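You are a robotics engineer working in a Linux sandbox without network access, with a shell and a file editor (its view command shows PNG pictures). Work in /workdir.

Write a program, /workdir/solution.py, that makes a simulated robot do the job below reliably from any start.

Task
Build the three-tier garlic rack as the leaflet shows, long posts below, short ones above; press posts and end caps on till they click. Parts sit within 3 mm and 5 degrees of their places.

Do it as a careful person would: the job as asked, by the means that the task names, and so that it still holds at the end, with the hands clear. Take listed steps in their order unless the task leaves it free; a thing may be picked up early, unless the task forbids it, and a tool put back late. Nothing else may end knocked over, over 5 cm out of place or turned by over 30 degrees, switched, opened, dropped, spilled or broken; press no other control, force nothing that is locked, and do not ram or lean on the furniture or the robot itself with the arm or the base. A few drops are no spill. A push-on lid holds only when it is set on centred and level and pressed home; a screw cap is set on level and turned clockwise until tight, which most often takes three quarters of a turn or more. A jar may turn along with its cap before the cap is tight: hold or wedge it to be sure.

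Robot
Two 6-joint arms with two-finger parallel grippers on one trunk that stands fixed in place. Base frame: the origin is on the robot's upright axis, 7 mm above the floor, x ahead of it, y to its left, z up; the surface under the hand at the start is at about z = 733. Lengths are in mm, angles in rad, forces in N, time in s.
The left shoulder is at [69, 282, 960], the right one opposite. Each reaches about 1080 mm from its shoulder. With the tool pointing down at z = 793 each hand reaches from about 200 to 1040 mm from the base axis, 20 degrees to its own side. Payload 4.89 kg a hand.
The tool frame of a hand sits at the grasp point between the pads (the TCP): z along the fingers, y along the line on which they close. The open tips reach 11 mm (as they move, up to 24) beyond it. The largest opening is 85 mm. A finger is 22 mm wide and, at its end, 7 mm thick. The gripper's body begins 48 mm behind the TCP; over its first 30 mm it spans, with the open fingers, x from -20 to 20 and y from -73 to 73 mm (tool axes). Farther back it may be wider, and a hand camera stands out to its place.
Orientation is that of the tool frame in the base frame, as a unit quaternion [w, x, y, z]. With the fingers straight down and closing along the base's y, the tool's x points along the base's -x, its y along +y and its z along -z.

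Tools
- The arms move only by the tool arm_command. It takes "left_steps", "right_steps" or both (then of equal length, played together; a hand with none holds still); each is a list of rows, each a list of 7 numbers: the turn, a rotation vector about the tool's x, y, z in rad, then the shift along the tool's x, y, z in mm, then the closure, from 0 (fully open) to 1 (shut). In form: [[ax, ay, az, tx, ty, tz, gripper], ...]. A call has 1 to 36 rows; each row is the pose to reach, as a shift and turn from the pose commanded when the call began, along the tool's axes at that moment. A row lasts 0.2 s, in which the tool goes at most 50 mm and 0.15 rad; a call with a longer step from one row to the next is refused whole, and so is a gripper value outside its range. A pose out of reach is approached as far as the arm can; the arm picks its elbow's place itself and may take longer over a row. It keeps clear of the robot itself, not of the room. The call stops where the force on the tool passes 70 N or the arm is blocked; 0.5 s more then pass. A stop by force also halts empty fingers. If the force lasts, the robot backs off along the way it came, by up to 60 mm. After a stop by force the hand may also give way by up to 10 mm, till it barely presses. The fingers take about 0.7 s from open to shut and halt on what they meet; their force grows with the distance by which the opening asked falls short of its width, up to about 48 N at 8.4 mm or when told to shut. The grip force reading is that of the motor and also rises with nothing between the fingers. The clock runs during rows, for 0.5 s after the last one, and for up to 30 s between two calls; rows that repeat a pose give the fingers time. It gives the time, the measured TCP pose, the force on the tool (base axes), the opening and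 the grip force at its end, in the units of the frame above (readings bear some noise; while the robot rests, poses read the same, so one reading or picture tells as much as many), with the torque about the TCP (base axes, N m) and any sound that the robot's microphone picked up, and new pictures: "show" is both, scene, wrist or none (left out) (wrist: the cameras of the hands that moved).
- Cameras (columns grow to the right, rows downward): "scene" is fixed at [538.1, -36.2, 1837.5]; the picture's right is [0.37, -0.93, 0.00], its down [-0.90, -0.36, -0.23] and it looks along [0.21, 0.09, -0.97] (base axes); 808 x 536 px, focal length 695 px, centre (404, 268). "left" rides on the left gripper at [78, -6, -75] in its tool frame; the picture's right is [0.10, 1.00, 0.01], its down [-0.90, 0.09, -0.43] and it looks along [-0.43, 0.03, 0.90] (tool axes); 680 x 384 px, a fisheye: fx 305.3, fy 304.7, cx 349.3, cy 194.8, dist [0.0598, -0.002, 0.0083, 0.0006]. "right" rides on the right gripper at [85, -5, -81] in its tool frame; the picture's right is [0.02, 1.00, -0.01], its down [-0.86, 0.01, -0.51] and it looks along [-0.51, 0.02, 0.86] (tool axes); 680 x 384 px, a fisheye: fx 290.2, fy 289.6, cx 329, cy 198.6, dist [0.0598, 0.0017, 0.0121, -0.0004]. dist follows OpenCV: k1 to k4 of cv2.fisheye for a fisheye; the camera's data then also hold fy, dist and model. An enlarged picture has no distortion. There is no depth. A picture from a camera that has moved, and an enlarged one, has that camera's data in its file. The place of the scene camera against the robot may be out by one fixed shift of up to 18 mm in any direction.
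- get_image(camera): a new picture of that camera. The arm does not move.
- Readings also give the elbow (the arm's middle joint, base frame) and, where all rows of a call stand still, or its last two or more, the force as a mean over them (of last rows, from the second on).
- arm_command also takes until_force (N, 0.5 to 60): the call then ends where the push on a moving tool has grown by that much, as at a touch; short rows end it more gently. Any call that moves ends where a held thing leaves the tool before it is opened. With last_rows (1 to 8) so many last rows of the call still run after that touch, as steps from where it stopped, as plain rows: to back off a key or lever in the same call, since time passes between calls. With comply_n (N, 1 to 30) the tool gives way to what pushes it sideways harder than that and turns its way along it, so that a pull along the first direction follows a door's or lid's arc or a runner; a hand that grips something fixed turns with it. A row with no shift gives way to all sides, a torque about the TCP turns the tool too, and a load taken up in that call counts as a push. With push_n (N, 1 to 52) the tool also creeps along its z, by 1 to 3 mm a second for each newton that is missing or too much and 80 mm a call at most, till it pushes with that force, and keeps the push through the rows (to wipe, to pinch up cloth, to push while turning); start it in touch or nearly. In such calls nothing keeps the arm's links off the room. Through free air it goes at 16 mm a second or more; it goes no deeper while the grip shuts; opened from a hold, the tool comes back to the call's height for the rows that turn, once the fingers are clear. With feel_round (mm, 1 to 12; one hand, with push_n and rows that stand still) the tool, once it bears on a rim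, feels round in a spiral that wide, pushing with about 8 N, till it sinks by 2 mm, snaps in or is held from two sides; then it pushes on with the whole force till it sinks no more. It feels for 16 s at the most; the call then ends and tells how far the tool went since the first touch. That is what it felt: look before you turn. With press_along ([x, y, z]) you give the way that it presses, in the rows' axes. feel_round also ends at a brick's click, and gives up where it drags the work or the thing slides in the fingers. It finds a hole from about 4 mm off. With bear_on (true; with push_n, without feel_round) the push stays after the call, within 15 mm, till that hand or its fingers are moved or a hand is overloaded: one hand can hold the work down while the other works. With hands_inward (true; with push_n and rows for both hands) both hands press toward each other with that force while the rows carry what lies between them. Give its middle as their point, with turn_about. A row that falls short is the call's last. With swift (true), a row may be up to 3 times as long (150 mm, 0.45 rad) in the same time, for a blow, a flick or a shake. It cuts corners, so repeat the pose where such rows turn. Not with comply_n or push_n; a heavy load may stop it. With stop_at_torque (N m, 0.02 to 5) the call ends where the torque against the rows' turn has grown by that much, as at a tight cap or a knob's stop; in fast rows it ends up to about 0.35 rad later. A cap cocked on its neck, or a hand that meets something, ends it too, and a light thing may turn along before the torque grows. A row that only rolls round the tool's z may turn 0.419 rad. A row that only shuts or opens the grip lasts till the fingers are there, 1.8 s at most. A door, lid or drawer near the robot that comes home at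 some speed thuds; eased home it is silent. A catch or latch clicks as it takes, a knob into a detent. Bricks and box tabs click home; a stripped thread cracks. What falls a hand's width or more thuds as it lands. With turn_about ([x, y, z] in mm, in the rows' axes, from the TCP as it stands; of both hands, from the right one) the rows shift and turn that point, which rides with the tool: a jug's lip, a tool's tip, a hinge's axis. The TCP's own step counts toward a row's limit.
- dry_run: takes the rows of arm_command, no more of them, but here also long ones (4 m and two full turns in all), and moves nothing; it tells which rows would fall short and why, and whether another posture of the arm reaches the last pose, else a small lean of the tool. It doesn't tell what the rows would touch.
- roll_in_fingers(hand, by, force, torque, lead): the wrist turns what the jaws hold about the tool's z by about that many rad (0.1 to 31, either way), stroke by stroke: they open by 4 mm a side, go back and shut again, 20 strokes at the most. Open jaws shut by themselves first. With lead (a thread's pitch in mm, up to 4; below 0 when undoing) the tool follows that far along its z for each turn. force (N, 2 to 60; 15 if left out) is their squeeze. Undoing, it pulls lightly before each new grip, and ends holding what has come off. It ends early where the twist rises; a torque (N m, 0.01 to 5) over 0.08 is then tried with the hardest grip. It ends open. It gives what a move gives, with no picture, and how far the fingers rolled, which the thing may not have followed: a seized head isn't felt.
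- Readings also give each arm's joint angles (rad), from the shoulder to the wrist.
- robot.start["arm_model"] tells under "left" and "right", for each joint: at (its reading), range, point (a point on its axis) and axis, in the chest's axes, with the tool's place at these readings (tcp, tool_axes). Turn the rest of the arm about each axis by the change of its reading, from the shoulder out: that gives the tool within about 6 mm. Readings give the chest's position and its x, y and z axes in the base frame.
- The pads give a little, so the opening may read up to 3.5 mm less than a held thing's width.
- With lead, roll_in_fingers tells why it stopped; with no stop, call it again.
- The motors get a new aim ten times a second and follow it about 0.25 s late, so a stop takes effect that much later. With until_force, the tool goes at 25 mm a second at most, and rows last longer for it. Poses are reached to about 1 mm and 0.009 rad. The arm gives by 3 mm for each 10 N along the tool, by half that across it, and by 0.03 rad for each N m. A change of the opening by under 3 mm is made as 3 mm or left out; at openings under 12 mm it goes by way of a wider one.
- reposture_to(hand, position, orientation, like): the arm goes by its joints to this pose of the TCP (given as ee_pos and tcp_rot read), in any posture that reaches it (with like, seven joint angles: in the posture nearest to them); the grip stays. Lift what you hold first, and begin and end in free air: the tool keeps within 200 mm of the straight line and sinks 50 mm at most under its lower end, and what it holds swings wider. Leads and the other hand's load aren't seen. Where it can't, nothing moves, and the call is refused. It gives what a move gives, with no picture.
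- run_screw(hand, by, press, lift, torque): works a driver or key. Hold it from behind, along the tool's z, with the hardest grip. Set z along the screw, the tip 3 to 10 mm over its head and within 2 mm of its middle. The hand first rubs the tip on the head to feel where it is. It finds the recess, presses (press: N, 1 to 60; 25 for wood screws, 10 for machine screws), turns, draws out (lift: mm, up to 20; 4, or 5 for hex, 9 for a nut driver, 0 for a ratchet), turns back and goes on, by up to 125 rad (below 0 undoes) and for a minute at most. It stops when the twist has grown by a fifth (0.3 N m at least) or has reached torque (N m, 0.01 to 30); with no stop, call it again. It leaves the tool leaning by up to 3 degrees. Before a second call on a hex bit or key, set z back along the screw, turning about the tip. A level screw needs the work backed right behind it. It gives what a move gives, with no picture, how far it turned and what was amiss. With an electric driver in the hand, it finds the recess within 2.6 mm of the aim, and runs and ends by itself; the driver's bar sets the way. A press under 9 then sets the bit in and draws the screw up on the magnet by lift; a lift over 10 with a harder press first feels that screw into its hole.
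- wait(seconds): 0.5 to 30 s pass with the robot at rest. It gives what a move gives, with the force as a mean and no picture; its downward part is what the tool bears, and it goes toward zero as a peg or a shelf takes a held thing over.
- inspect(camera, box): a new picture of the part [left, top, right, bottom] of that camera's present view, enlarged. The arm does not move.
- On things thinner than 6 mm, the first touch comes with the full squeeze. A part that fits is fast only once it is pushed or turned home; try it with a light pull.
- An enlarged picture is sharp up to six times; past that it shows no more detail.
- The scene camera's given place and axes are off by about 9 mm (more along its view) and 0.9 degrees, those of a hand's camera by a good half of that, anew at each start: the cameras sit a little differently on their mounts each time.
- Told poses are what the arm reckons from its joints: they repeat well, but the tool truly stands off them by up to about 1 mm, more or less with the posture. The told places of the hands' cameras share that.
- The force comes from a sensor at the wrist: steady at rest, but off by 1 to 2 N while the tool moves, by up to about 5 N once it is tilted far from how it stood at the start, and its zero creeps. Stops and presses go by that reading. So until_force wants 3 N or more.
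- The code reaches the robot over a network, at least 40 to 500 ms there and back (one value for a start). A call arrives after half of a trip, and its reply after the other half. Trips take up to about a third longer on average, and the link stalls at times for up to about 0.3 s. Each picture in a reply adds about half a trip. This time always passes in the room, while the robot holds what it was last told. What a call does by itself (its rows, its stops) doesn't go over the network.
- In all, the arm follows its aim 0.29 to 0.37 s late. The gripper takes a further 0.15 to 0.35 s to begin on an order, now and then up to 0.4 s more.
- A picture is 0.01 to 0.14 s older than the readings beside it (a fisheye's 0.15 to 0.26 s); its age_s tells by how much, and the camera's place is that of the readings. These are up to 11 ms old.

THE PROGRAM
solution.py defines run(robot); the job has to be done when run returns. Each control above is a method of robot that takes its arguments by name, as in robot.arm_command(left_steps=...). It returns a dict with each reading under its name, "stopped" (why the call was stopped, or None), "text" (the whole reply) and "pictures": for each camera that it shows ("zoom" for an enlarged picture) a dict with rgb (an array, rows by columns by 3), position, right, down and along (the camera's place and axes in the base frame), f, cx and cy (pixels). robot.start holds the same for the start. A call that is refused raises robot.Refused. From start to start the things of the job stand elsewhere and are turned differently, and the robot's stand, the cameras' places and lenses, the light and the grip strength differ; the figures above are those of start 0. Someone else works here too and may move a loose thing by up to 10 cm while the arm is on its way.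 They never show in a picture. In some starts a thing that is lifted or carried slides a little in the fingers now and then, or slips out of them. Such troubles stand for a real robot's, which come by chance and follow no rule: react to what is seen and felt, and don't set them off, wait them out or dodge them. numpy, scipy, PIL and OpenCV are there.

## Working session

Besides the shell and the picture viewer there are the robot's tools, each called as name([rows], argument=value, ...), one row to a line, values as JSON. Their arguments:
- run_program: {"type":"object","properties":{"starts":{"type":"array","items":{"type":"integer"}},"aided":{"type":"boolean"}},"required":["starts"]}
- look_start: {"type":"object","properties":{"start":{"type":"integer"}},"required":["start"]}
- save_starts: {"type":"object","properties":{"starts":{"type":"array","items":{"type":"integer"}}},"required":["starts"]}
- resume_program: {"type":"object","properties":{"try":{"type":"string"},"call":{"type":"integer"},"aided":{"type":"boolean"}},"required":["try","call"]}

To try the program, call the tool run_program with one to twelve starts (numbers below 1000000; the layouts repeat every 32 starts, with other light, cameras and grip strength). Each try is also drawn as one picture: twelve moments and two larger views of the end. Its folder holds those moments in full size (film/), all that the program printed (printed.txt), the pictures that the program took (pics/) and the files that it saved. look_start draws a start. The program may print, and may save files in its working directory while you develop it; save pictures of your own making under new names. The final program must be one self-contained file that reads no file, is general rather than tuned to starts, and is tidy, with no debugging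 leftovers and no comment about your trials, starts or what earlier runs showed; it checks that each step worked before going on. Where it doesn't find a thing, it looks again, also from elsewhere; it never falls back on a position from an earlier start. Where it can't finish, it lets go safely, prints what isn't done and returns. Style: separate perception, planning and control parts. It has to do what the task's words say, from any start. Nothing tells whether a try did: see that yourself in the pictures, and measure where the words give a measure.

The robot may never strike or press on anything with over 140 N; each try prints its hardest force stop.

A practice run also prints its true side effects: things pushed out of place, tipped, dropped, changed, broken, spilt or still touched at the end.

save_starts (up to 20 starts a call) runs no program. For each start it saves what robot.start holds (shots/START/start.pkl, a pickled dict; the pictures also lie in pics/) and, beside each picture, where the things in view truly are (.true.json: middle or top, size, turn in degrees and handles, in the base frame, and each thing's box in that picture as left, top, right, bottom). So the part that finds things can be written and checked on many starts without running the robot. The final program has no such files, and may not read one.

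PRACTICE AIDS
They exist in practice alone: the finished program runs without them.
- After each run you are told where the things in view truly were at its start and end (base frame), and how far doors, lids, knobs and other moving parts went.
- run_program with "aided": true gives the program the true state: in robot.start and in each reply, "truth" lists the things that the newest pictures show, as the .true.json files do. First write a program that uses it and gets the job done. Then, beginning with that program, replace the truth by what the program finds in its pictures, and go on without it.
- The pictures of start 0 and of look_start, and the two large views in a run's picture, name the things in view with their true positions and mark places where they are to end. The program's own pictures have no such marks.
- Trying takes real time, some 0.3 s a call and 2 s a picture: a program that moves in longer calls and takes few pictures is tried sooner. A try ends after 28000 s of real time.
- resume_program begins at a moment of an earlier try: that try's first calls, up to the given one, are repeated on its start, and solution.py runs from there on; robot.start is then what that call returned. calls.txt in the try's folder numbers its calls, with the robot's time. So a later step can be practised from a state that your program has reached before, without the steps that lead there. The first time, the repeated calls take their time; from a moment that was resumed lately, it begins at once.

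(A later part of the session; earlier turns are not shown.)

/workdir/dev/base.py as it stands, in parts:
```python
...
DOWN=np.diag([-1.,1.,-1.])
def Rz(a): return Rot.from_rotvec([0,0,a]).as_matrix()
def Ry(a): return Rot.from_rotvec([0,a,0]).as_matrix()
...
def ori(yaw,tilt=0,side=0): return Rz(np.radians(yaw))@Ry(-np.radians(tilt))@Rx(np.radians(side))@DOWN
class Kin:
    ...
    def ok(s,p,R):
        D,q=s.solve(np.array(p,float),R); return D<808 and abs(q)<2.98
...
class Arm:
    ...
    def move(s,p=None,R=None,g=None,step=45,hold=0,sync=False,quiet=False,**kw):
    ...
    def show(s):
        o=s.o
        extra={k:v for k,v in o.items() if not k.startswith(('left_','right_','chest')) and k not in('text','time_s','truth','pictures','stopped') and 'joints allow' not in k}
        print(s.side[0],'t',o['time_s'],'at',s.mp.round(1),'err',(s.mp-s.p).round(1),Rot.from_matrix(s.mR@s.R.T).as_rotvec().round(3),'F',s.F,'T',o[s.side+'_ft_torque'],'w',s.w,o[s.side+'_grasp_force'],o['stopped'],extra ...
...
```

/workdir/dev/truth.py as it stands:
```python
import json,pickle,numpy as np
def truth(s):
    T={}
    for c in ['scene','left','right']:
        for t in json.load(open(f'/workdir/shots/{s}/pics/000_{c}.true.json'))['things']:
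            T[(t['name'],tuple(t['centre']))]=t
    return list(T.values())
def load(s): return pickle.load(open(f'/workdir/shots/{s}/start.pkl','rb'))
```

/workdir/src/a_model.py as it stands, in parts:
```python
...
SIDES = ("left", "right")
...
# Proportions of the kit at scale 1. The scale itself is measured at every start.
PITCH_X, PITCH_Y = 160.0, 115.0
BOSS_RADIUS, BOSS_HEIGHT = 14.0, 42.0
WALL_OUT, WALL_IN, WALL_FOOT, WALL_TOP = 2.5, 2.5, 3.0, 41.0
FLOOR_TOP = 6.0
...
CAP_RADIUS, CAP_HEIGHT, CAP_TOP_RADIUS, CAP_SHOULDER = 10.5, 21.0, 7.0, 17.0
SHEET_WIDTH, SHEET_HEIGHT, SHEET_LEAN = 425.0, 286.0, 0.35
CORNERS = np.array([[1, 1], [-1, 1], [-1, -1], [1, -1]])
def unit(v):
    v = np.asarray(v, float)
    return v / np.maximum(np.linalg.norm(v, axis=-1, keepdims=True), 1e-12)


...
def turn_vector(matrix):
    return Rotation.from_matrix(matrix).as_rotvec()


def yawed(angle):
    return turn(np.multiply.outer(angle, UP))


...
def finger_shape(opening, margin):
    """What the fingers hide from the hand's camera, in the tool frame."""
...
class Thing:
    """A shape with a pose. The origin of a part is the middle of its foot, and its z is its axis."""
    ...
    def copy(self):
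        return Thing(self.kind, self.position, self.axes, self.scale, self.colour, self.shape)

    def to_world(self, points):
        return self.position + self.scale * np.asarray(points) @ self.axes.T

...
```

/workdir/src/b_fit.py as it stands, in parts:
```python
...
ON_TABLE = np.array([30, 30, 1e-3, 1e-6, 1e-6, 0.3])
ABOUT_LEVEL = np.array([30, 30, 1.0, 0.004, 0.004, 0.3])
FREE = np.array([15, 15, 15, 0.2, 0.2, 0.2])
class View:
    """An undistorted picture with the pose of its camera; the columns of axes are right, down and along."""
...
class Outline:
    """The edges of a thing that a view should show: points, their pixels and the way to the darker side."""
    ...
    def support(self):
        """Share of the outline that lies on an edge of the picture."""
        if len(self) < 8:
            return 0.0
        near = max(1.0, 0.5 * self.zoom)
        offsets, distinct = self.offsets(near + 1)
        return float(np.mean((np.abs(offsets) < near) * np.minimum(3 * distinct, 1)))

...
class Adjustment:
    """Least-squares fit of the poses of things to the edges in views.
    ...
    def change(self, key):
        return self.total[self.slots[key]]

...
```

View /workdir/dev/t28.jpg

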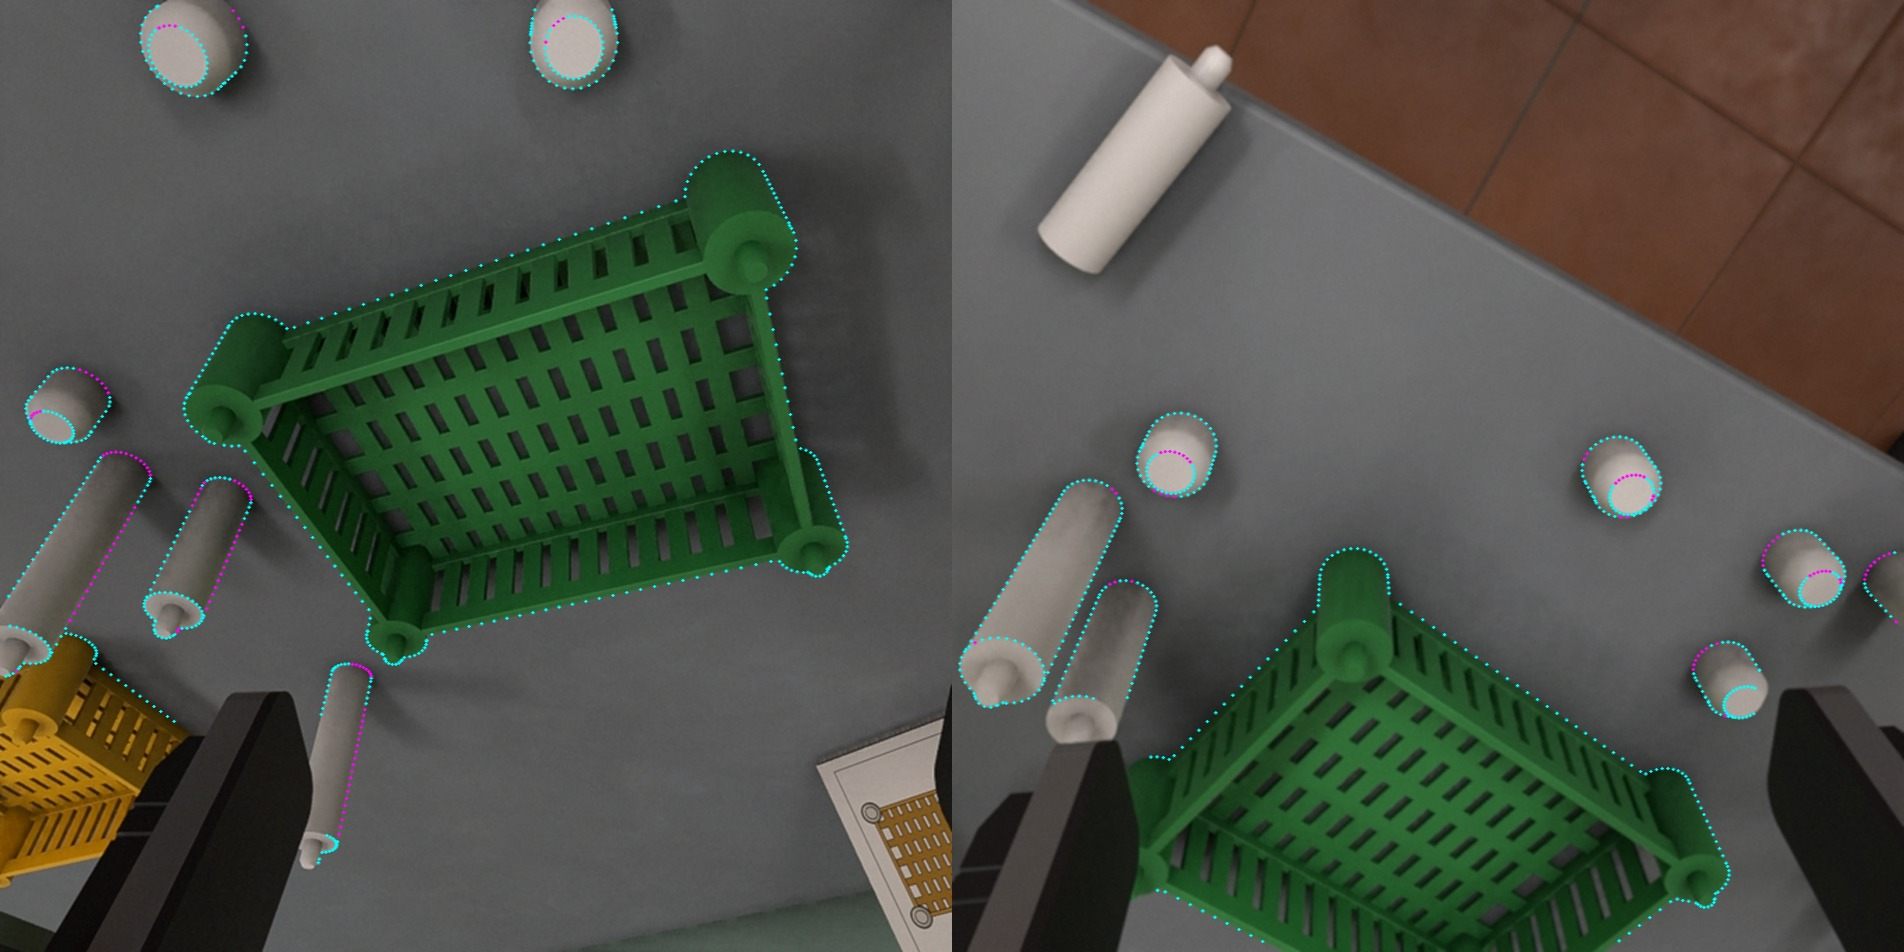

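```bash
cd /workdir; python3 - <<'E'
import re
s=open('src/a_model.py').read()
a=s.index('PITCH_X, PITCH_Y ='); b=s.index('SHEET_WIDTH, SHEET_HEIGHT')
s=s[:a]+'''PITCH_X, PITCH_Y = 164.0, 120.0
BOSS_RADIUS, BOSS_HEIGHT = 12.0, 41.9
WALL_HALF, WALL_TOP, FLOOR_TOP = 2.0, 41.3, 4.0
PEG_RADIUS, PEG_HEIGHT, PEG_TIP_RADIUS, PEG_TIP_HEIGHT = 4.05, 9.9, 2.8, 2.0
POST_RADIUS, LONG_POST, SHORT_POST = 10.05, 84.8, 59.8
CAP_RADIUS, CAP_HEIGHT, CAP_TOP_RADIUS, CAP_SHOULDER = 11.0, 20.8, 7.15, 15.5
'''+s[b:]
s=s.replace('WALL_OUT','WALL_HALF').replace('WALL_IN','WALL_HALF').replace('WALL_FOOT','0')
open('src/a_model.py','w').write(s)
E
cat > dev/exp.py <<'E'

import builtins
_log=open('log.txt','w')
def print(*a,**k): builtins.print(*a,**k,file=_log,flush=True)
class X:
    def __init__(s,robot):
        s.robot=robot; s.A={a:Arm(robot,a) for a in SIDES}; s.corr={c:np.zeros(6) for c in ('scene','left','right')}; s.mount={}; s.fish={}
        for a,arm in s.A.items():
            p=robot.start['pictures'][a]; s.fish[a]=p
            s.mount[a]=(arm.mR.T@(p['position']-arm.mp),arm.mR.T@np.column_stack([p['right'],p['down'],p['along']]))
        T=robot.start['truth']; sc=T[0]['size'][0]/188; s.T=[]; s.views=[]
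        for t in T:
            c=np.array(t['centre']); n=t['name']; z=t['foot_top_z'][0]
            if 'basket' in n: s.T.append(Thing('basket',[*c[:2],z],yawed(np.radians(t['yaw'])),sc,n.split()[0]))
            elif n!='leaflet' and t['tilt']<30: s.T.append(Thing(n.replace('end ',''),[*c[:2],z],None,sc))
        for a in SIDES: s.park(a)
        g=s.T[0].middle; V=[]
        for a,arm in s.A.items():
            sg=1 if a=='left' else -1
            for off,dist,yaw,tilt,side,half in [((0,0,0),300,sg*50,-15,-sg*25,170),((0,0,0),300,-sg*30,15,0,170),((0,0,0),300,-sg*150,-15,0,170)]:
                R=ori(yaw,tilt,side); c,al=s.mount[a]; p=g+off-dist*(R@al[:,2])-R@c
                while not arm.k.ok(p,R): d=arm.k.base-p; d[2]=0; p=p+5*unit(d)
                p[2]=max(p[2],g[2]+130); arm.move(p,R,hold=3,quiet=True); V.append(s.snap(a,[340-half,192-half,340+half,192+half]))
            s.park(a)
        a1=Adjustment(s.T[:3],V,ON_TABLE,s.T[3:],True).run(30)
        for t in s.T[3:]: t.position[2]=s.T[0].position[2]; t.scale=s.T[0].scale
        a2=Adjustment(s.T,V,ON_TABLE,[],True).run(4)
        for c in SIDES: s.corr[c]=a1.change(c)+a2.change(c)
        print(s.corr,s.T[0].scale,s.T[0].position)
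    def park(s,a):
        arm=s.A[a]; arm.move([*arm.mp[:2],max(arm.mp[2],960)],quiet=True,sync=True); arm.move([500,480 if a=='left' else -480,1080],DOWN,quiet=True,sync=True)
    def snap(s,a,box):
        o=s.robot.inspect(camera=a,box=[int(x) for x in box]); s.truth=o.get('truth'); b=[]
        if a!='scene': arm=s.A[a]; b=[Thing('fingers',arm.mp,arm.mR,shape=finger_shape(round(arm.w),1))]
        v=View(a,o['pictures']['zoom'],s.corr[a],b)
        s.views.append(dict(cam=a,pic=o['pictures']['zoom'],corr=s.corr[a],tool=(arm.mp,arm.mR,arm.w) if b else None,T=[(t.kind,t.position.copy(),t.axes.copy(),t.scale,t.colour) for t in s.T]))
        pickle.dump(s.views,open('views.pkl','wb'))
        return v
    def tr(s,name,near):
        o=s.robot.get_image(camera='scene')
        print('TRUTH',[(t['name'],t['centre'],t['yaw'],t['tilt'],t['foot_top_z']) for t in o['truth'] if name in t['name'] and np.linalg.norm(np.array(t['centre'])-near)<45])
    def peg(s,b,i): return b.to_world([*(CORNERS[i]*[PITCH_X/2,PITCH_Y/2]),BOSS_HEIGHT])
    def pick(s,a,t,R,local,op=.55):
        arm=s.A[a]; p=t.to_world(local)
        arm.move([*arm.mp[:2],max(arm.mp[2],940)],sync=True,quiet=True)
        arm.move([*p[:2],940],R,g=op,hold=1,quiet=True); arm.move(p,R,hold=1,step=25,sync=True,quiet=True); arm.move(g=1,hold=2)
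        s.rel=(arm.mR.T@(t.position-arm.mp),arm.mR.T@t.axes)
        arm.move(p+[0,0,130],hold=1); s.ride(a,t)
    def ride(s,a,t): arm=s.A[a]; t.position=arm.mp+arm.mR@s.rel[0]; t.axes=arm.mR@s.rel[1]
E
cat > dev/e1.py <<'E'
def run(robot):
    x=X(robot); T=x.T; G=T[0]; L=[t for t in T if t.kind=='long post']
    pegs=[x.peg(G,i) for i in range(4)]; print(pegs)
    for a,t,i,yaw,tilt,off in [('left',L[2],0,-30,30,(0,0)),('right',L[3],3,30,10,(0,1.5)),('left',L[0],1,-30,0,(0,0)),('right',L[1],2,30,0,(2.5,0))]:
        print('=====',a,yaw,tilt,off)
        arm=x.A[a]; R=ori(yaw,tilt)
        if tilt==30: R=ori(-100,0,0); R=Rz(-.35)@Ry(-np.radians(30))@Rz(np.pi)@DOWN; R=R if arm.k.ok(pegs[i]+[0,0,80],R) and arm.k.ok(t.middle,R) else Rz(.4)@R
        x.pick(a,t,R,[0,0,LONG_POST-12])
        arm.move([*arm.p[:2],990],quiet=True); p=pegs[i]+[0,0,22]-R@x.rel[0]; arm.move([*p[:2],990],quiet=True); arm.move(p,hold=3,sync=True); x.ride(a,t)
        v=x.snap(a,[170,100,510,300]); v2=x.snap(a,[270,220,420,280]); print(v2.f,v2.centre)
        t0=t.copy(); Adjustment([t],[v2],FREE,T).run(3); print('inhand',arm.mR.T@(t.position-t0.position),arm.mR.T@turn_vector(t.axes@t0.axes.T),Outline(t,v2,T).support())
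        G0=G.copy(); Adjustment([G],[v],ABOUT_LEVEL,T).run(3); print('peg',arm.mR.T@(x.peg(G,i)-x.peg(G0,i)),Outline(G,v,T).support())
        p=arm.mp+x.peg(G,i)-t.position+[*off,0]
        arm.move(p+[0,0,12],hold=2,sync=True)
        for dz in np.arange(10,-18,-2.):
            o=arm.move(p+[0,0,dz],hold=2,quiet=True); print(dz,(arm.mp-p).round(1),end=' '); arm.show()
            if o['stopped'] or arm.F[2]>50 or 'click' in o['text']: print(o['text'] if a=='left' and i==0 else ''); break
        x.ride(a,t); x.snap(a,[270,220,420,280])
        arm.move(p,g=1); arm.move(g=.55,hold=2); arm.move(p+[0,0,60],hold=1)
        t.position=x.peg(G,i); t.axes=np.eye(3)
        x.park(a); x.tr('long',t.middle); print(t.position)
E
cat src/a_model.py src/b_fit.py dev/base.py dev/exp.py dev/e1.py > solution.py
```

```text
(no output)
```

run_program(starts=[0], aided=true)

```text
start 0: the program ran to its end; ended at 247 s after 148 calls; force stops 0; side effects: none; picture: runs/005_start0/film.png
truly, at the start (base frame, mm): green basket middle [833.0, -47.0, 758.0], turned -4.0 degrees; yellow basket middle [735.0, 324.0, 758.0], turned -143.0 degrees; red basket middle [760.0, -353.0, 758.0], turned -128.0 degrees; long post middle [729.0, 38.0, 778.0], turned 15.0 degrees; long post middle [724.0, -174.0, 778.0], turned 27.0 degrees; long post middle [836.0, 118.0, 778.0], turned -36.0 degrees; long post middle [821.0, -238.0, 778.0], turned -14.0 degrees; short post middle [662.0, -250.0, 766.0], turned 14.0 degrees; short post middle [703.0, -120.0, 766.0], turned 7.0 degrees; short post middle [768.0, 92.0, 766.0], turned 15.0 degrees; short post middle [797.0, 124.0, 766.0], turned -27.0 degrees; end cap middle [684.0, 122.0, 743.0], turned -15.0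 degrees; end cap middle [621.0, -55.0, 743.0], turned 5.0 degrees; end cap middle [646.0, -2.0, 743.0], turned 15.0 degrees; end cap middle [663.0, -104.0, 743.0], turned 24.0 degrees; leaflet middle [1032.0, 337.0, 867.0], turned -78.0 degrees
truly, at the end (base frame, mm): green basket middle [834.0, -46.0, 758.0], turned -4.0 degrees; yellow basket middle [735.0, 324.0, 758.0], turned -143.0 degrees; red basket middle [760.0, -353.0, 758.0], turned -128.0 degrees; long post middle [760.0, 17.0, 818.0], turned 14.0 degrees; long post middle [836.0, 0.0, 746.0], turned 86.0 degrees; long post middle [916.0, 6.0, 820.0], turned -34.0 degrees; long post middle [909.0, -108.0, 818.0], turned -14.0 degrees; short post middle [662.0, -250.0, 766.0], turned 14.0 degrees; short post middle [703.0, -120.0, 766.0], turned 7.0 degrees; short post middle [768.0, 92.0, 766.0], turned 15.0 degrees; short post middle [797.0, 124.0, 766.0], turned -27.0 degrees; end cap middle [684.0, 122.0, 743.0], turned -15.0 degrees; end cap middle [621.0, -55.0, 743.0], turned 5.0 degrees; end cap middle [646.0, -2.0, 743.0], turned 15.0 degrees; end cap middle [663.0, -104.0, 743.0], turned 24.0 degrees
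```

```bash
cd /workdir; cat $(ls -d runs/*/ | tail -1)log.txt | cut -c1-260
```

```text
{'scene': array([0., 0., 0., 0., 0., 0.]), 'left': array([-2.16039897, -5.29552806, -1.97790298, -0.005715  , -0.00170674, -0.01255076]), 'right': array([ 0.72756237,  0.33938921,  1.84093435,  0.00415518, -0.00396368, -0.00430735])} 0.9332838160028857 [832.90
[array([913.37513453,   3.67884196, 774.12469847]), array([760.73696319,  15.0149391 , 774.12469855]), array([752.44225795, -96.67152773, 774.12469851]), array([ 905.0804293 , -108.00762488,  774.12469844])]
===== left -30 30 (0, 0)
l t 60.7 at [834.9 115.1 804. ] err [-0.3  0.3  1. ] [ 0.003 -0.     0.   ] F [-0.6  0.4 -0.3] T [-0.05, -0.1, 0.02] w 18.0 48.2 None 
l t 62.4 at [835.7 115.2 933.9] err [0.5 0.4 0.9] [0.003 0.002 0.001] F [-0.2  0.5 -1.2] T [-0.06, -0.11, -0.02] w 18.4 47.5 None 
l t 67.5 at [913.3   4.1 864.6] err [ 0.2 -0.1 -0.5] [-0.001 -0.    -0.002] F [ 0.   0.4 -0.9] T [-0.05, -0.07, 0.02] w 18.4 47.3 None 
1330.5 [359.5  90.6]
inhand [-3.74951098 -0.36218212  8.25688884] [ 0.00932402 -0.0010657   0.00546669] 0.7932561635971069
peg [ 2.24386141 -0.7945021   2.89269092] 0.9328724145889282
l t 69.6 at [915.2   4.9 862.4] err [-0.1  0.2 -0.4] [ 0. -0. -0.] F [-0.2  0.4  0.1] T [-0.06, -0.01, 0.03] w 18.4 48.2 None 
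10.0 [-0.   0.2  9.7] l t 71.3 at [915.3   4.9 860.5] err [-0.   0.2 -0.3] [ 0. -0. -0.] F [-0.5  0.6 -0.4] T [-0.09, -0.08, -0.01] w 18.4 47.5 None 
8.0 [-0.   0.1  7.7] l t 72.8 at [915.3   4.8 858.5] err [-0.   0.1 -0.3] [ 0. -0. -0.] F [-0.1  0.6  0.3] T [-0.08, 0.01, 0.0] w 18.4 47.9 None 
6.0 [-0.   0.1  5.9] l t 74.3 at [915.3   4.8 856.7] err [-0.   0.1 -0.1] [ 0. -0. -0.] F [-0.2  0.5  0.3] T [-0.09, -0.01, -0.01] w 18.4 47.5 None 
4.0 [0.1 0.2 4.1] l t 76.0 at [915.4   4.9 854.9] err [0.1 0.2 0.1] [ 0. -0. -0.] F [-0.6  0.3  0.3] T [-0.06, -0.06, 0.0] w 18.4 47.6 None 
2.0 [-0.   0.2  2.2] l t 77.5 at [915.3   4.9 853. ] err [-0.   0.2  0.2] [ 0. -0. -0.] F [ 0.1  0.5 -0.4] T [-0.09, -0.02, 0.0] w 18.4 47.1 None 
0.0 [-0.1 -0.1  0.4] l t 79.0 at [915.2   4.6 851.2] err [-0.1 -0.1  0.4] [ 0. -0. -0.] F [-0.5  0.4 -0.2] T [-0.11, -0.08, -0.01] w 18.4 47.6 None 
-2.0 [-0.   0.1 -2. ] l t 80.4 at [915.3   4.8 848.8] err [-0.   0.1  0. ] [ 0. -0. -0.] F [-0.4  0.8 -0.1] T [-0.11, -0.06, -0.02] w 18.4 47.9 None 
-4.0 [-0.3  0.2 -3.9] l t 81.9 at [915.    4.9 846.9] err [-0.3  0.2  0.1] [ 0. -0. -0.] F [-0.5  0.8  0. ] T [-0.12, -0.06, -0.01] w 18.4 47.9 None 
-6.0 [-0.   0.2 -5.9] l t 83.4 at [915.3   4.9 844.9] err [-0.   0.2  0.1] [ 0. -0. -0.] F [-0.4  0.2  0.2] T [-0.03, -0.07, 0.03] w 18.4 48.0 None 
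-8.0 [-0.1  0.1 -6. ] l t 85.0 at [915.2   4.8 844.8] err [-0.1  0.1  2. ] [ 0. -0. -0.] F [-0.4  0.4  3.2] T [-0.04, -0.01, 0.03] w 18.4 47.7 None 
-10.0 [-0.1  0.  -6. ] l t 86.4 at [915.2   4.7 844.8] err [-0.1  0.   4. ] [ 0.    -0.002 -0.   ] F [-1.5  0.5  5.7] T [-0.02, -0.1, 0.04] w 18.4 47.2 None 
-12.0 [-0.1 -0.1 -6.1] l t 87.9 at [915.2   4.6 844.7] err [-0.1 -0.1  5.9] [ 0.    -0.004 -0.   ] F [-1.6  0.8  8.6] T [0.02, -0.01, 0.04] w 18.4 47.9 None 
-14.0 [-0.2 -0.2 -6.1] l t 89.4 at [915.1   4.5 844.7] err [-0.2 -0.2  7.9] [ 0.    -0.004 -0.   ] F [-2.4  1.3 11.8] T [0.02, 0.01, 0.03] w 18.4 47.6 None 
-16.0 [-0.2 -0.3 -6.1] l t 90.8 at [915.1   4.4 844.7] err [-0.2 -0.3  9.9] [ 0.    -0.006  0.   ] F [-2.2  1.8 12.8] T [0.0, 0.03, 0.0] w 18.4 48.1 None 
l t 92.2 at [915.    4.3 850.4] err [-0.3 -0.4 -0.4] [ 0. -0. -0.] F [-0.5  0.5 -0.6] T [-0.08, -0.12, -0.01] w 18.4 48.0 None 
l t 94.0 at [915.    4.3 850.8] err [-0.3 -0.4  0. ] [ 0.    -0.002 -0.   ] F [-0.5  0.6 -0.5] T [-0.08, -0.11, -0.01] w 38.9 0.1 None 
l t 95.5 at [915.3   4.5 911.6] err [-0.  -0.2  0.8] [ 0.    -0.002 -0.   ] F [-0.1  0.4 -0.1] T [-0.06, -0.04, 0.01] w 38.9 0.0 None 
TRUTH [('long post', [916.0, 5.0, 820.0], -34.0, 0, [774.0, 865.0])]
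[916.72268715   4.64914504 772.75130422]
===== right 30 10 (0, 1.5)
r t 111.9 at [ 821.4 -233.8  803.2] err [ 0.  -0.8  0.2] [-0.005 -0.003  0.002] F [-0.4  0.2  0.5] T [-0.06, -0.07, -0.04] w 18.7 47.9 None 
r t 113.5 at [ 821.2 -233.4  933.1] err [-0.2 -0.4  0.1] [-0.005 -0.003  0.002] F [ 0.   0.9 -0.5] T [-0.14, -0.01, -0.07] w 18.7 47.8 None 
r t 118.6 at [ 905.6 -108.6  864.6] err [0.3 0.5 0.3] [0.002 0.001 0.   ] F [-0.1  0.5  0.5] T [-0.1, -0.03, -0.04] w 18.7 47.5 None 
1258.9 [264.3 106.8]
inhand [ 0.02764948 -0.97318206 -0.48359885] [ 0.01429191  0.00788608 -0.0012546 ] 0.8064516186714172
peg [-0.62278642 -0.28600024  0.01619035] 0.985962450504303
r t 120.7 at [ 907.8 -105.4  852.2] err [-0.6 -0.1 -0.2] [-0.  0. -0.] F [0.3 0.7 0. ] T [-0.1, 0.05, -0.06] w 18.7 47.7 None 
10.0 [0.3 0.3 9.8] r t 122.2 at [ 908.7 -105.   850.2] err [ 0.3  0.3 -0.2] [-0.002 -0.001 -0.   ] F [-0.3  0.   0.7] T [-0.1, -0.09, -0.06] w 18.7 47.5 None 
8.0 [0.4 0.2 7.7] r t 123.6 at [ 908.8 -105.1  848.1] err [ 0.4  0.2 -0.3] [-0.  0. -0.] F [0.1 0.4 0.1] T [-0.08, 0.01, -0.04] w 18.7 47.9 None 
6.0 [0.6 0.  6. ] r t 125.1 at [ 909.  -105.3  846.4] err [0.6 0.  0. ] [-0.  0. -0.] F [-0.3  0.4  0.3] T [-0.1, -0.04, -0.05] w 18.7 47.3 None 
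4.0 [ 0.5 -0.1  4.3] r t 126.6 at [ 908.9 -105.4  844.7] err [ 0.5 -0.1  0.3] [-0.  0. -0.] F [0.  0.2 0.6] T [-0.06, -0.03, -0.04] w 18.7 47.7 None 
2.0 [ 0.5 -0.1  4.2] r t 128.0 at [ 908.9 -105.4  844.6] err [ 0.5 -0.1  2.2] [-0.  0. -0.] F [0.  0.4 3.7] T [-0.09, 0.01, -0.05] w 18.7 47.4 None 
0.0 [ 0.7 -0.1  4.2] r t 129.5 at [ 909.1 -105.4  844.6] err [ 0.7 -0.1  4.2] [ 0.001 -0.002 -0.   ] F [-0.5  0.   6.9] T [-0.08, 0.04, -0.04] w 18.7 47.8 None 
-2.0 [ 0.9 -0.2  4.1] r t 131.0 at [ 909.3 -105.5  844.5] err [ 0.9 -0.2  6.1] [-0.001 -0.002 -0.   ] F [-1.2 -0.3 10. ] T [-0.1, 0.08, -0.04] w 18.7 48.4 None 
-4.0 [ 1.  -0.2  4.1] r t 132.4 at [ 909.4 -105.5  844.5] err [ 1.  -0.2  8.1] [-0.001 -0.002 -0.   ] F [-2.1 -0.4 12.8] T [-0.1, 0.13, -0.05] w 18.7 47.3 None 
-6.0 [ 1.  -0.2  4. ] r t 133.9 at [ 909.4 -105.5  844.4] err [ 1.  -0.2 10. ] [-0.001 -0.002 -0.   ] F [-3.  -0.4 16.1] T [-0.14, 0.18, -0.06] w 18.7 47.7 None 
-8.0 [1.  0.  3.9] r t 135.4 at [ 909.4 -105.3  844.3] err [ 1.   0.  11.9] [-0.001 -0.002 -0.   ] F [-3.5 -0.8 19.4] T [-0.13, 0.22, -0.05] w 18.7 47.6 None 
-10.0 [ 1.1 -0.5  2.9] r t 136.9 at [ 909.5 -105.8  843.3] err [ 1.1 -0.5 12.9] [0.004 0.001 0.002] F [-3.6 -2.4 21.2] T [0.1, 0.33, 0.0] w 18.7 47.5 None {'heard': 'snap'}
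-12.0 [ 1.2 -0.6  2.9] r t 138.3 at [ 909.6 -105.9  843.3] err [ 1.2 -0.6 14.9] [0.004 0.001 0.002] F [-4.5 -1.9 24. ] T [0.08, 0.35, -0.01] w 18.7 48.0 None 
-14.0 [ 1.2 -0.5  2.9] r t 139.8 at [ 909.6 -105.8  843.3] err [ 1.2 -0.5 16.9] [0.004 0.001 0.002] F [-5.1 -1.7 27.3] T [0.03, 0.38, -0.03] w 18.7 47.3 None 
-16.0 [ 1.2 -0.5  2.9] r t 141.3 at [ 909.6 -105.8  843.3] err [ 1.2 -0.5 18.9] [0.004 0.001 0.002] F [-5.7 -1.7 30.5] T [0.0, 0.42, -0.03] w 18.7 48.1 None 
r t 142.6 at [ 909.7 -105.8  843.3] err [ 1.3 -0.5  2.9] [0.004 0.001 0.002] F [-1.2 -0.6  4.8] T [0.11, 0.0, -0.04] w 18.7 47.6 None 
r t 144.9 at [ 909.7 -106.   843.3] err [ 1.3 -0.7  2.9] [0.006 0.002 0.002] F [-0.6 -0.4 -0.1] T [0.03, -0.11, -0.04] w 38.0 0.0 None 
r t 146.4 at [ 908.7 -105.8  900.2] err [ 0.3 -0.5 -0.2] [0.006 0.002 0.002] F [-0.3  0.2 -0.4] T [-0.02, -0.05, -0.07] w 38.0 0.1 None 
TRUTH [('long post', [908.0, -108.0, 818.0], -13.0, 0, [773.0, 864.0])]
[ 908.81100908 -106.95424225  772.68294908]
===== left -30 0 (0, 0)
l t 160.5 at [731.6  37.2 803.5] err [0.5 0.6 0.5] [0.    0.    0.006] F [-0.1 -0.1  0.7] T [0.03, -0.03, 0.03] w 18.7 47.8 None 
l t 162.2 at [731.9  37.2 933.6] err [0.8 0.6 0.6] [0.001 0.002 0.006] F [-0.2  0.  -0.3] T [0.0, -0.06, 0.0] w 18.7 47.6 None 
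l t 166.6 at [761.3  15.8 864.1] err [ 0.1  0.2 -0.5] [0. 0. 0.] F [ 0.3 -0.4  0.3] T [0.05, 0.02, 0.0] w 18.7 48.1 None 
1330.5 [359.5  90.6]
inhand [1.7781134  1.0536535  3.46378496] [0.00059807 0.00151319 0.00003894] 0.8745176792144775
peg [ 3.36572213 -1.60894427  1.43288468] 0.9910714030265808
l t 168.8 at [761.7  14.7 855.9] err [-0.2 -0.1  0.1] [ 0.  0. -0.] F [ 0.1 -0.6  0.6] T [0.07, 0.01, 0.02] w 18.7 47.5 None 
10.0 [-0.3  0.  10.3] l t 170.2 at [761.6  14.8 854.1] err [-0.3  0.   0.3] [ 0.  0. -0.] F [-0.4  0.   0.3] T [0.01, -0.06, 0.01] w 18.7 48.0 None 
8.0 [-0.3  0.1  8. ] l t 171.7 at [761.6  14.9 851.8] err [-0.3  0.1  0. ] [ 0.  0. -0.] F [-0.3 -0.3  0.6] T [0.03, -0.05, 0.0] w 18.7 48.2 None 
6.0 [-0.1  0.1  5.9] l t 173.2 at [761.8  14.9 849.7] err [-0.1  0.1 -0.1] [ 0.  0. -0.] F [-0.5 -0.1  0.4] T [0.02, -0.09, 0.0] w 18.7 47.8 None 
4.0 [-0.   0.   4.2] l t 174.6 at [761.9  14.8 848. ] err [-0.   0.   0.2] [ 0.  0. -0.] F [-0.1 -0.1  0.3] T [0.02, -0.03, 0.02] w 18.7 47.6 None 
2.0 [0.4 0.1 2.7] l t 176.1 at [762.3  14.9 846.5] err [0.4 0.1 0.7] [ 0.  0. -0.] F [-0.7 -0.2  0.1] T [0.04, -0.11, 0.01] w 18.7 48.0 None 
0.0 [0.3 0.2 1. ] l t 177.6 at [762.2  15.  844.8] err [0.3 0.2 1. ] [ 0.  0. -0.] F [-0.4 -0.9  1.2] T [0.13, -0.1, 0.02] w 18.7 47.9 None 
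-2.0 [0.4 0.1 0.9] l t 179.1 at [762.3  14.9 844.7] err [0.4 0.1 2.9] [ 0.  0. -0.] F [-0.6 -0.5  6.1] T [0.12, -0.02, 0.01] w 18.7 47.8 None 
-4.0 [0.5 0.1 0.9] l t 180.5 at [762.4  14.9 844.7] err [0.5 0.1 4.9] [ 0.001  0.002 -0.   ] F [-1.6  0.1 10. ] T [0.15, 0.03, 0.01] w 18.7 47.4 None 
-6.0 [0.6 0.1 0.8] l t 182.2 at [762.5  14.9 844.6] err [0.6 0.1 6.8] [ 0.001  0.002 -0.   ] F [-1.9  0.6 11.8] T [0.13, 0.09, 0.03] w 18.7 47.7 None 
-8.0 [0.7 0.1 0.7] l t 183.7 at [762.6  14.9 844.5] err [0.7 0.1 8.7] [ 0.001  0.002 -0.   ] F [-2.8  0.8 15.6] T [0.18, 0.11, 0.02] w 18.7 47.6 None 
-10.0 [ 1.  -0.1 -0.3] l t 185.2 at [762.9  14.7 843.5] err [ 1.  -0.1  9.7] [ 0.001  0.002 -0.   ] F [-3.2  1.6 17.5] T [0.09, 0.14, 0.01] w 18.7 47.8 None {'heard': 'snap'}
-12.0 [ 1.1 -0.1 -0.3] l t 186.7 at [763.   14.7 843.5] err [ 1.1 -0.1 11.7] [ 0.001  0.002 -0.   ] F [-3.9  1.5 21.2] T [0.18, 0.2, 0.02] w 18.7 47.8 None 
-14.0 [ 1.  -0.2 -0.3] l t 188.1 at [762.9  14.6 843.5] err [ 1.  -0.2 13.7] [ 0.002 -0.001 -0.   ] F [-2.9  2.8 24.9] T [0.14, 0.22, 0.01] w 18.7 48.2 None 
-16.0 [ 1.4 -0.3 -0.3] l t 189.6 at [763.3  14.5 843.5] err [ 1.4 -0.3 15.7] [ 0.  0. -0.] F [-5.3  2.5 28.8] T [0.14, 0.24, 0.01] w 18.7 47.5 None 
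l t 191.0 at [761.9  15.2 843.5] err [-0.   0.4 -0.3] [0.    0.    0.002] F [-0.3 -0.5  1. ] T [0.08, -0.07, 0.03] w 18.7 47.7 None 
l t 192.8 at [762.   15.1 843.5] err [ 0.1  0.3 -0.3] [ 0.     0.    -0.004] F [ 0.2 -0.4  0.5] T [0.05, 0.01, 0.0] w 38.0 0.0 None 
l t 194.3 at [762.4  14.8 904.2] err [0.5 0.  0.4] [ 0.     0.    -0.004] F [-0.3 -0.3  0.3] T [0.03, -0.06, -0.01] w 38.0 0.0 None 
TRUTH [('long post', [760.0, 16.0, 818.0], 14.0, 0, [773.0, 864.0])]
[760.42497861  15.95571448 771.83542662]
===== right 30 0 (2.5, 0)
r t 208.0 at [ 726.1 -172.2  802.7] err [-0.4 -1.1 -0.3] [ 0.001 -0.002 -0.004] F [0.1 0.  1.3] T [0.0, 0.02, 0.0] w 18.4 48.8 None 
r t 209.7 at [ 725.9 -171.2  933.6] err [-0.6 -0.1  0.6] [ 0.001 -0.002 -0.004] F [0.3 0.5 0.1] T [-0.08, 0.04, -0.03] w 18.4 47.7 None 
r t 214.3 at [752.2 -97.8 863.6] err [-0.  -0.  -0.2] [-0. -0. -0.] F [-0.6  0.1  0.6] T [-0.01, -0.08, 0.0] w 18.4 47.8 None 
1258.9 [264.3 106.8]
inhand [ 1.80911429 -0.53075423  3.49673995] [ 0.00190264  0.00462174 -0.00001307] 0.8771929740905762
peg [ 0.53898749  0.15816818 -0.47628502] 0.9809523820877075
r t 216.4 at [756.8 -96.2 855.5] err [ 0.2 -0.7  0.2] [ 0. -0.  0.] F [-0.5 -0.1  0.3] T [0.0, -0.08, -0.01] w 18.4 48.4 None 
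10.0 [ 0.1 -0.4 10. ] r t 217.8 at [756.7 -95.9 853.3] err [ 0.1 -0.4 -0. ] [0. 0. 0.] F [-0.4  0.   0.6] T [-0.01, -0.07, -0.01] w 18.4 47.7 None 
8.0 [ 0.5 -0.5  9.2] r t 219.3 at [757.1 -96.  852.5] err [ 0.5 -0.5  1.2] [0. 0. 0.] F [-0.4 -0.1  3.6] T [-0.01, -0.03, -0.01] w 18.4 47.7 None 
6.0 [ 0.6 -0.5  9.2] r t 220.8 at [757.2 -96.  852.5] err [ 0.6 -0.5  3.2] [0. 0. 0.] F [-1.5 -0.5  7.2] T [-0.01, 0.03, 0.0] w 18.4 48.2 None 
4.0 [ 0.8 -0.4  9.2] r t 222.2 at [757.4 -95.9 852.5] err [ 0.8 -0.4  5.2] [-0.001  0.002 -0.   ] F [-1.5 -0.7 11. ] T [-0.04, 0.18, 0.0] w 18.4 48.0 None 
2.0 [ 1.  -0.3  9.2] r t 223.7 at [757.6 -95.8 852.5] err [ 1.  -0.3  7.2] [-0.001  0.002 -0.   ] F [-2.7 -0.9 14.6] T [-0.05, 0.16, 0.0] w 18.4 47.7 None 
0.0 [ 0.9 -0.4  9.2] r t 225.2 at [757.5 -95.9 852.5] err [ 0.9 -0.4  9.2] [0. 0. 0.] F [-1.7 -0.4 18.6] T [-0.06, 0.12, -0.01] w 18.4 48.2 None 
-2.0 [ 1.1 -0.3  9.2] r t 226.7 at [757.7 -95.8 852.5] err [ 1.1 -0.3 11.2] [0. 0. 0.] F [-2.4 -1.  22.5] T [-0.03, 0.21, -0.01] w 18.4 47.8 None 
-4.0 [ 1.2 -0.3  9.2] r t 228.2 at [757.8 -95.8 852.5] err [ 1.2 -0.3 13.2] [0. 0. 0.] F [-2.8 -1.  25.6] T [-0.06, 0.26, 0.0] w 18.4 47.7 None 
-6.0 [ 1.3 -0.3  9.2] r t 229.6 at [757.9 -95.8 852.5] err [ 1.3 -0.3 15.2] [ 0.001  0.002 -0.   ] F [-3.6 -1.3 29.6] T [-0.08, 0.34, 0.0] w 18.4 47.9 None 
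-8.0 [ 1.5 -0.2  9.2] r t 231.2 at [758.1 -95.7 852.5] err [ 1.5 -0.2 17.2] [ 0.001  0.002 -0.   ] F [-4.2 -1.7 33.2] T [-0.08, 0.45, 0.0] w 18.4 47.9 None 
-10.0 [1.6 0.1 9.2] r t 232.7 at [758.2 -95.4 852.5] err [ 1.6  0.1 19.2] [-0.001  0.004 -0.   ] F [-5.1 -2.1 36.9] T [-0.1, 0.5, 0.0] w 18.4 48.3 None 
-12.0 [1.8 0.1 9.2] r t 234.2 at [758.4 -95.4 852.5] err [ 1.8  0.1 21.2] [-0.001  0.004 -0.   ] F [-5.8 -2.3 40.5] T [-0.13, 0.58, 0.01] w 18.4 47.9 None 
-14.0 [1.6 0.1 9.2] r t 235.6 at [758.2 -95.4 852.5] err [ 1.6  0.1 23.2] [ 0.002  0.001 -0.   ] F [-4.4 -1.8 44.7] T [-0.09, 0.59, 0.0] w 18.4 47.5 None 
-16.0 [2.1 0.2 9.2] r t 237.1 at [758.7 -95.3 852.5] err [ 2.1  0.2 25.2] [-0.001  0.004 -0.   ] F [-6.4 -2.7 47.9] T [-0.12, 0.71, 0.03] w 18.4 48.2 None 
r t 238.4 at [758.2 -95.4 852.5] err [1.6 0.1 9.2] [ 0.003 -0.005  0.   ] F [ 0.1  0.4 17.9] T [0.03, -0.04, -0.01] w 18.4 48.1 None 
r t 240.8 at [758.  -95.5 852.5] err [1.4 0.  9.2] [ 0.003 -0.005  0.   ] F [-0.6 -0.1  0.9] T [0.02, -0.1, -0.01] w 38.9 0.1 None 
r t 242.2 at [757.2 -95.8 903.1] err [ 0.6 -0.3 -0.2] [ 0.003 -0.005  0.   ] F [-0.7  0.1  0.2] T [-0.03, -0.11, -0.04] w 38.9 0.1 None 
TRUTH []
[752.96577418 -95.95403844 772.15063706]
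```

save_starts(starts=[33,34,35,43,44,45,48,50,58,59,61,62,76,108,1001,2002,3003,4004,5005,6006])

```text
shots/33: start.pkl, pics/000_scene.true.json, pics/000_right.true.json, pics/000_left.true.json
shots/34: start.pkl, pics/000_scene.true.json, pics/000_right.true.json, pics/000_left.true.json
shots/35: start.pkl, pics/000_scene.true.json, pics/000_right.true.json, pics/000_left.true.json
shots/43: start.pkl, pics/000_scene.true.json, pics/000_right.true.json, pics/000_left.true.json
shots/44: start.pkl, pics/000_scene.true.json, pics/000_right.true.json, pics/000_left.true.json
shots/45: start.pkl, pics/000_scene.true.json, pics/000_right.true.json, pics/000_left.true.json
shots/48: start.pkl, pics/000_scene.true.json, pics/000_right.true.json, pics/000_left.true.json
shots/50: start.pkl, pics/000_scene.true.json, pics/000_right.true.json, pics/000_left.true.json
shots/58: start.pkl, pics/000_scene.true.json, pics/000_right.true.json, pics/000_left.true.json
shots/59: start.pkl, pics/000_scene.true.json, pics/000_right.true.json, pics/000_left.true.json
shots/61: start.pkl, pics/000_scene.true.json, pics/000_right.true.json, pics/000_left.true.json
shots/62: start.pkl, pics/000_scene.true.json, pics/000_right.true.json, pics/000_left.true.json
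shots/76: start.pkl, pics/000_scene.true.json, pics/000_right.true.json, pics/000_left.true.json
shots/108: start.pkl, pics/000_scene.true.json, pics/000_right.true.json, pics/000_left.true.json
shots/1001: start.pkl, pics/000_scene.true.json, pics/000_right.true.json, pics/000_left.true.json
shots/2002: start.pkl, pics/000_scene.true.json, pics/000_right.true.json, pics/000_left.true.json
shots/3003: start.pkl, pics/000_scene.true.json, pics/000_right.true.json, pics/000_left.true.json
shots/4004: start.pkl, pics/000_scene.true.json, pics/000_right.true.json, pics/000_left.true.json
shots/5005: start.pkl, pics/000_scene.true.json, pics/000_right.true.json, pics/000_left.true.json
shots/6006: start.pkl, pics/000_scene.true.json, pics/000_right.true.json, pics/000_left.true.json
```

```bash
cd /workdir
cd dev; python3 -c "
from truth import *
for s in (12,44,76,108,2,34):
    T=truth(s); print(s,T[0]['size'],T[0]['foot_top_z'],[(t['name'][:3],*[int(x) for x in t['centre'][:2]],int(t['yaw']))+(('L',) if t['tilt'] else ()) for t in T if 'bask' in t['name'] or 'short' in t['name']],load(s)['pictures']['scene']['position'])
"
```

```text
12 [175.0, 133.0, 48.0] [738.0, 787.0] [('gre', 911, -4, -114), ('yel', 765, 353, -84), ('red', 856, -365, -112), ('sho', 756, 186, 14), ('sho', 772, -12, 4), ('sho', 851, -159, 126, 'L'), ('sho', 1067, -119, -171, 'L')] [ 464.4  710.  1545.4]
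44 [175.0, 133.0, 48.0] [738.0, 787.0] [('gre', 911, -4, -114), ('yel', 765, 353, -84), ('red', 856, -365, -112), ('sho', 756, 186, 14), ('sho', 772, -12, 4), ('sho', 851, -159, 126, 'L'), ('sho', 1067, -119, -171, 'L')] [ 424.4  154.8 1829.2]
76 [175.0, 133.0, 48.0] [738.0, 787.0] [('gre', 911, -4, -114), ('yel', 765, 353, -84), ('red', 856, -365, -112), ('sho', 756, 186, 14), ('sho', 772, -12, 4), ('sho', 851, -159, 126, 'L'), ('sho', 1067, -119, -171, 'L')] [ 420.1   71.  1836.2]
108 [175.0, 133.0, 48.0] [738.0, 787.0] [('gre', 911, -4, -114), ('yel', 765, 353, -84), ('red', 856, -365, -112), ('sho', 756, 186, 14), ('sho', 772, -12, 4), ('sho', 851, -159, 126, 'L'), ('sho', 1067, -119, -171, 'L')] [ 458.1  872.7 1284.5]
2 [200.0, 152.0, 55.0] [731.0, 786.0] [('gre', 867, 76, 138), ('yel', 1043, -276, 178), ('red', 731, 456, 92), ('sho', 699, -85, 2), ('sho', 757, 226, 46), ('sho', 793, 252, -30), ('sho', 977, -109, -163, 'L')] [ 517.7  -75.5 1788.1]
34 [200.0, 152.0, 55.0] [731.0, 786.0] [('gre', 867, 76, 138), ('yel', 1043, -276, 178), ('red', 731, 456, 92), ('sho', 699, -85, 2), ('sho', 757, 226, 46), ('sho', 793, 252, -30), ('sho', 977, -109, -163, 'L')] [ 517.5  303.4 1776.1]
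```

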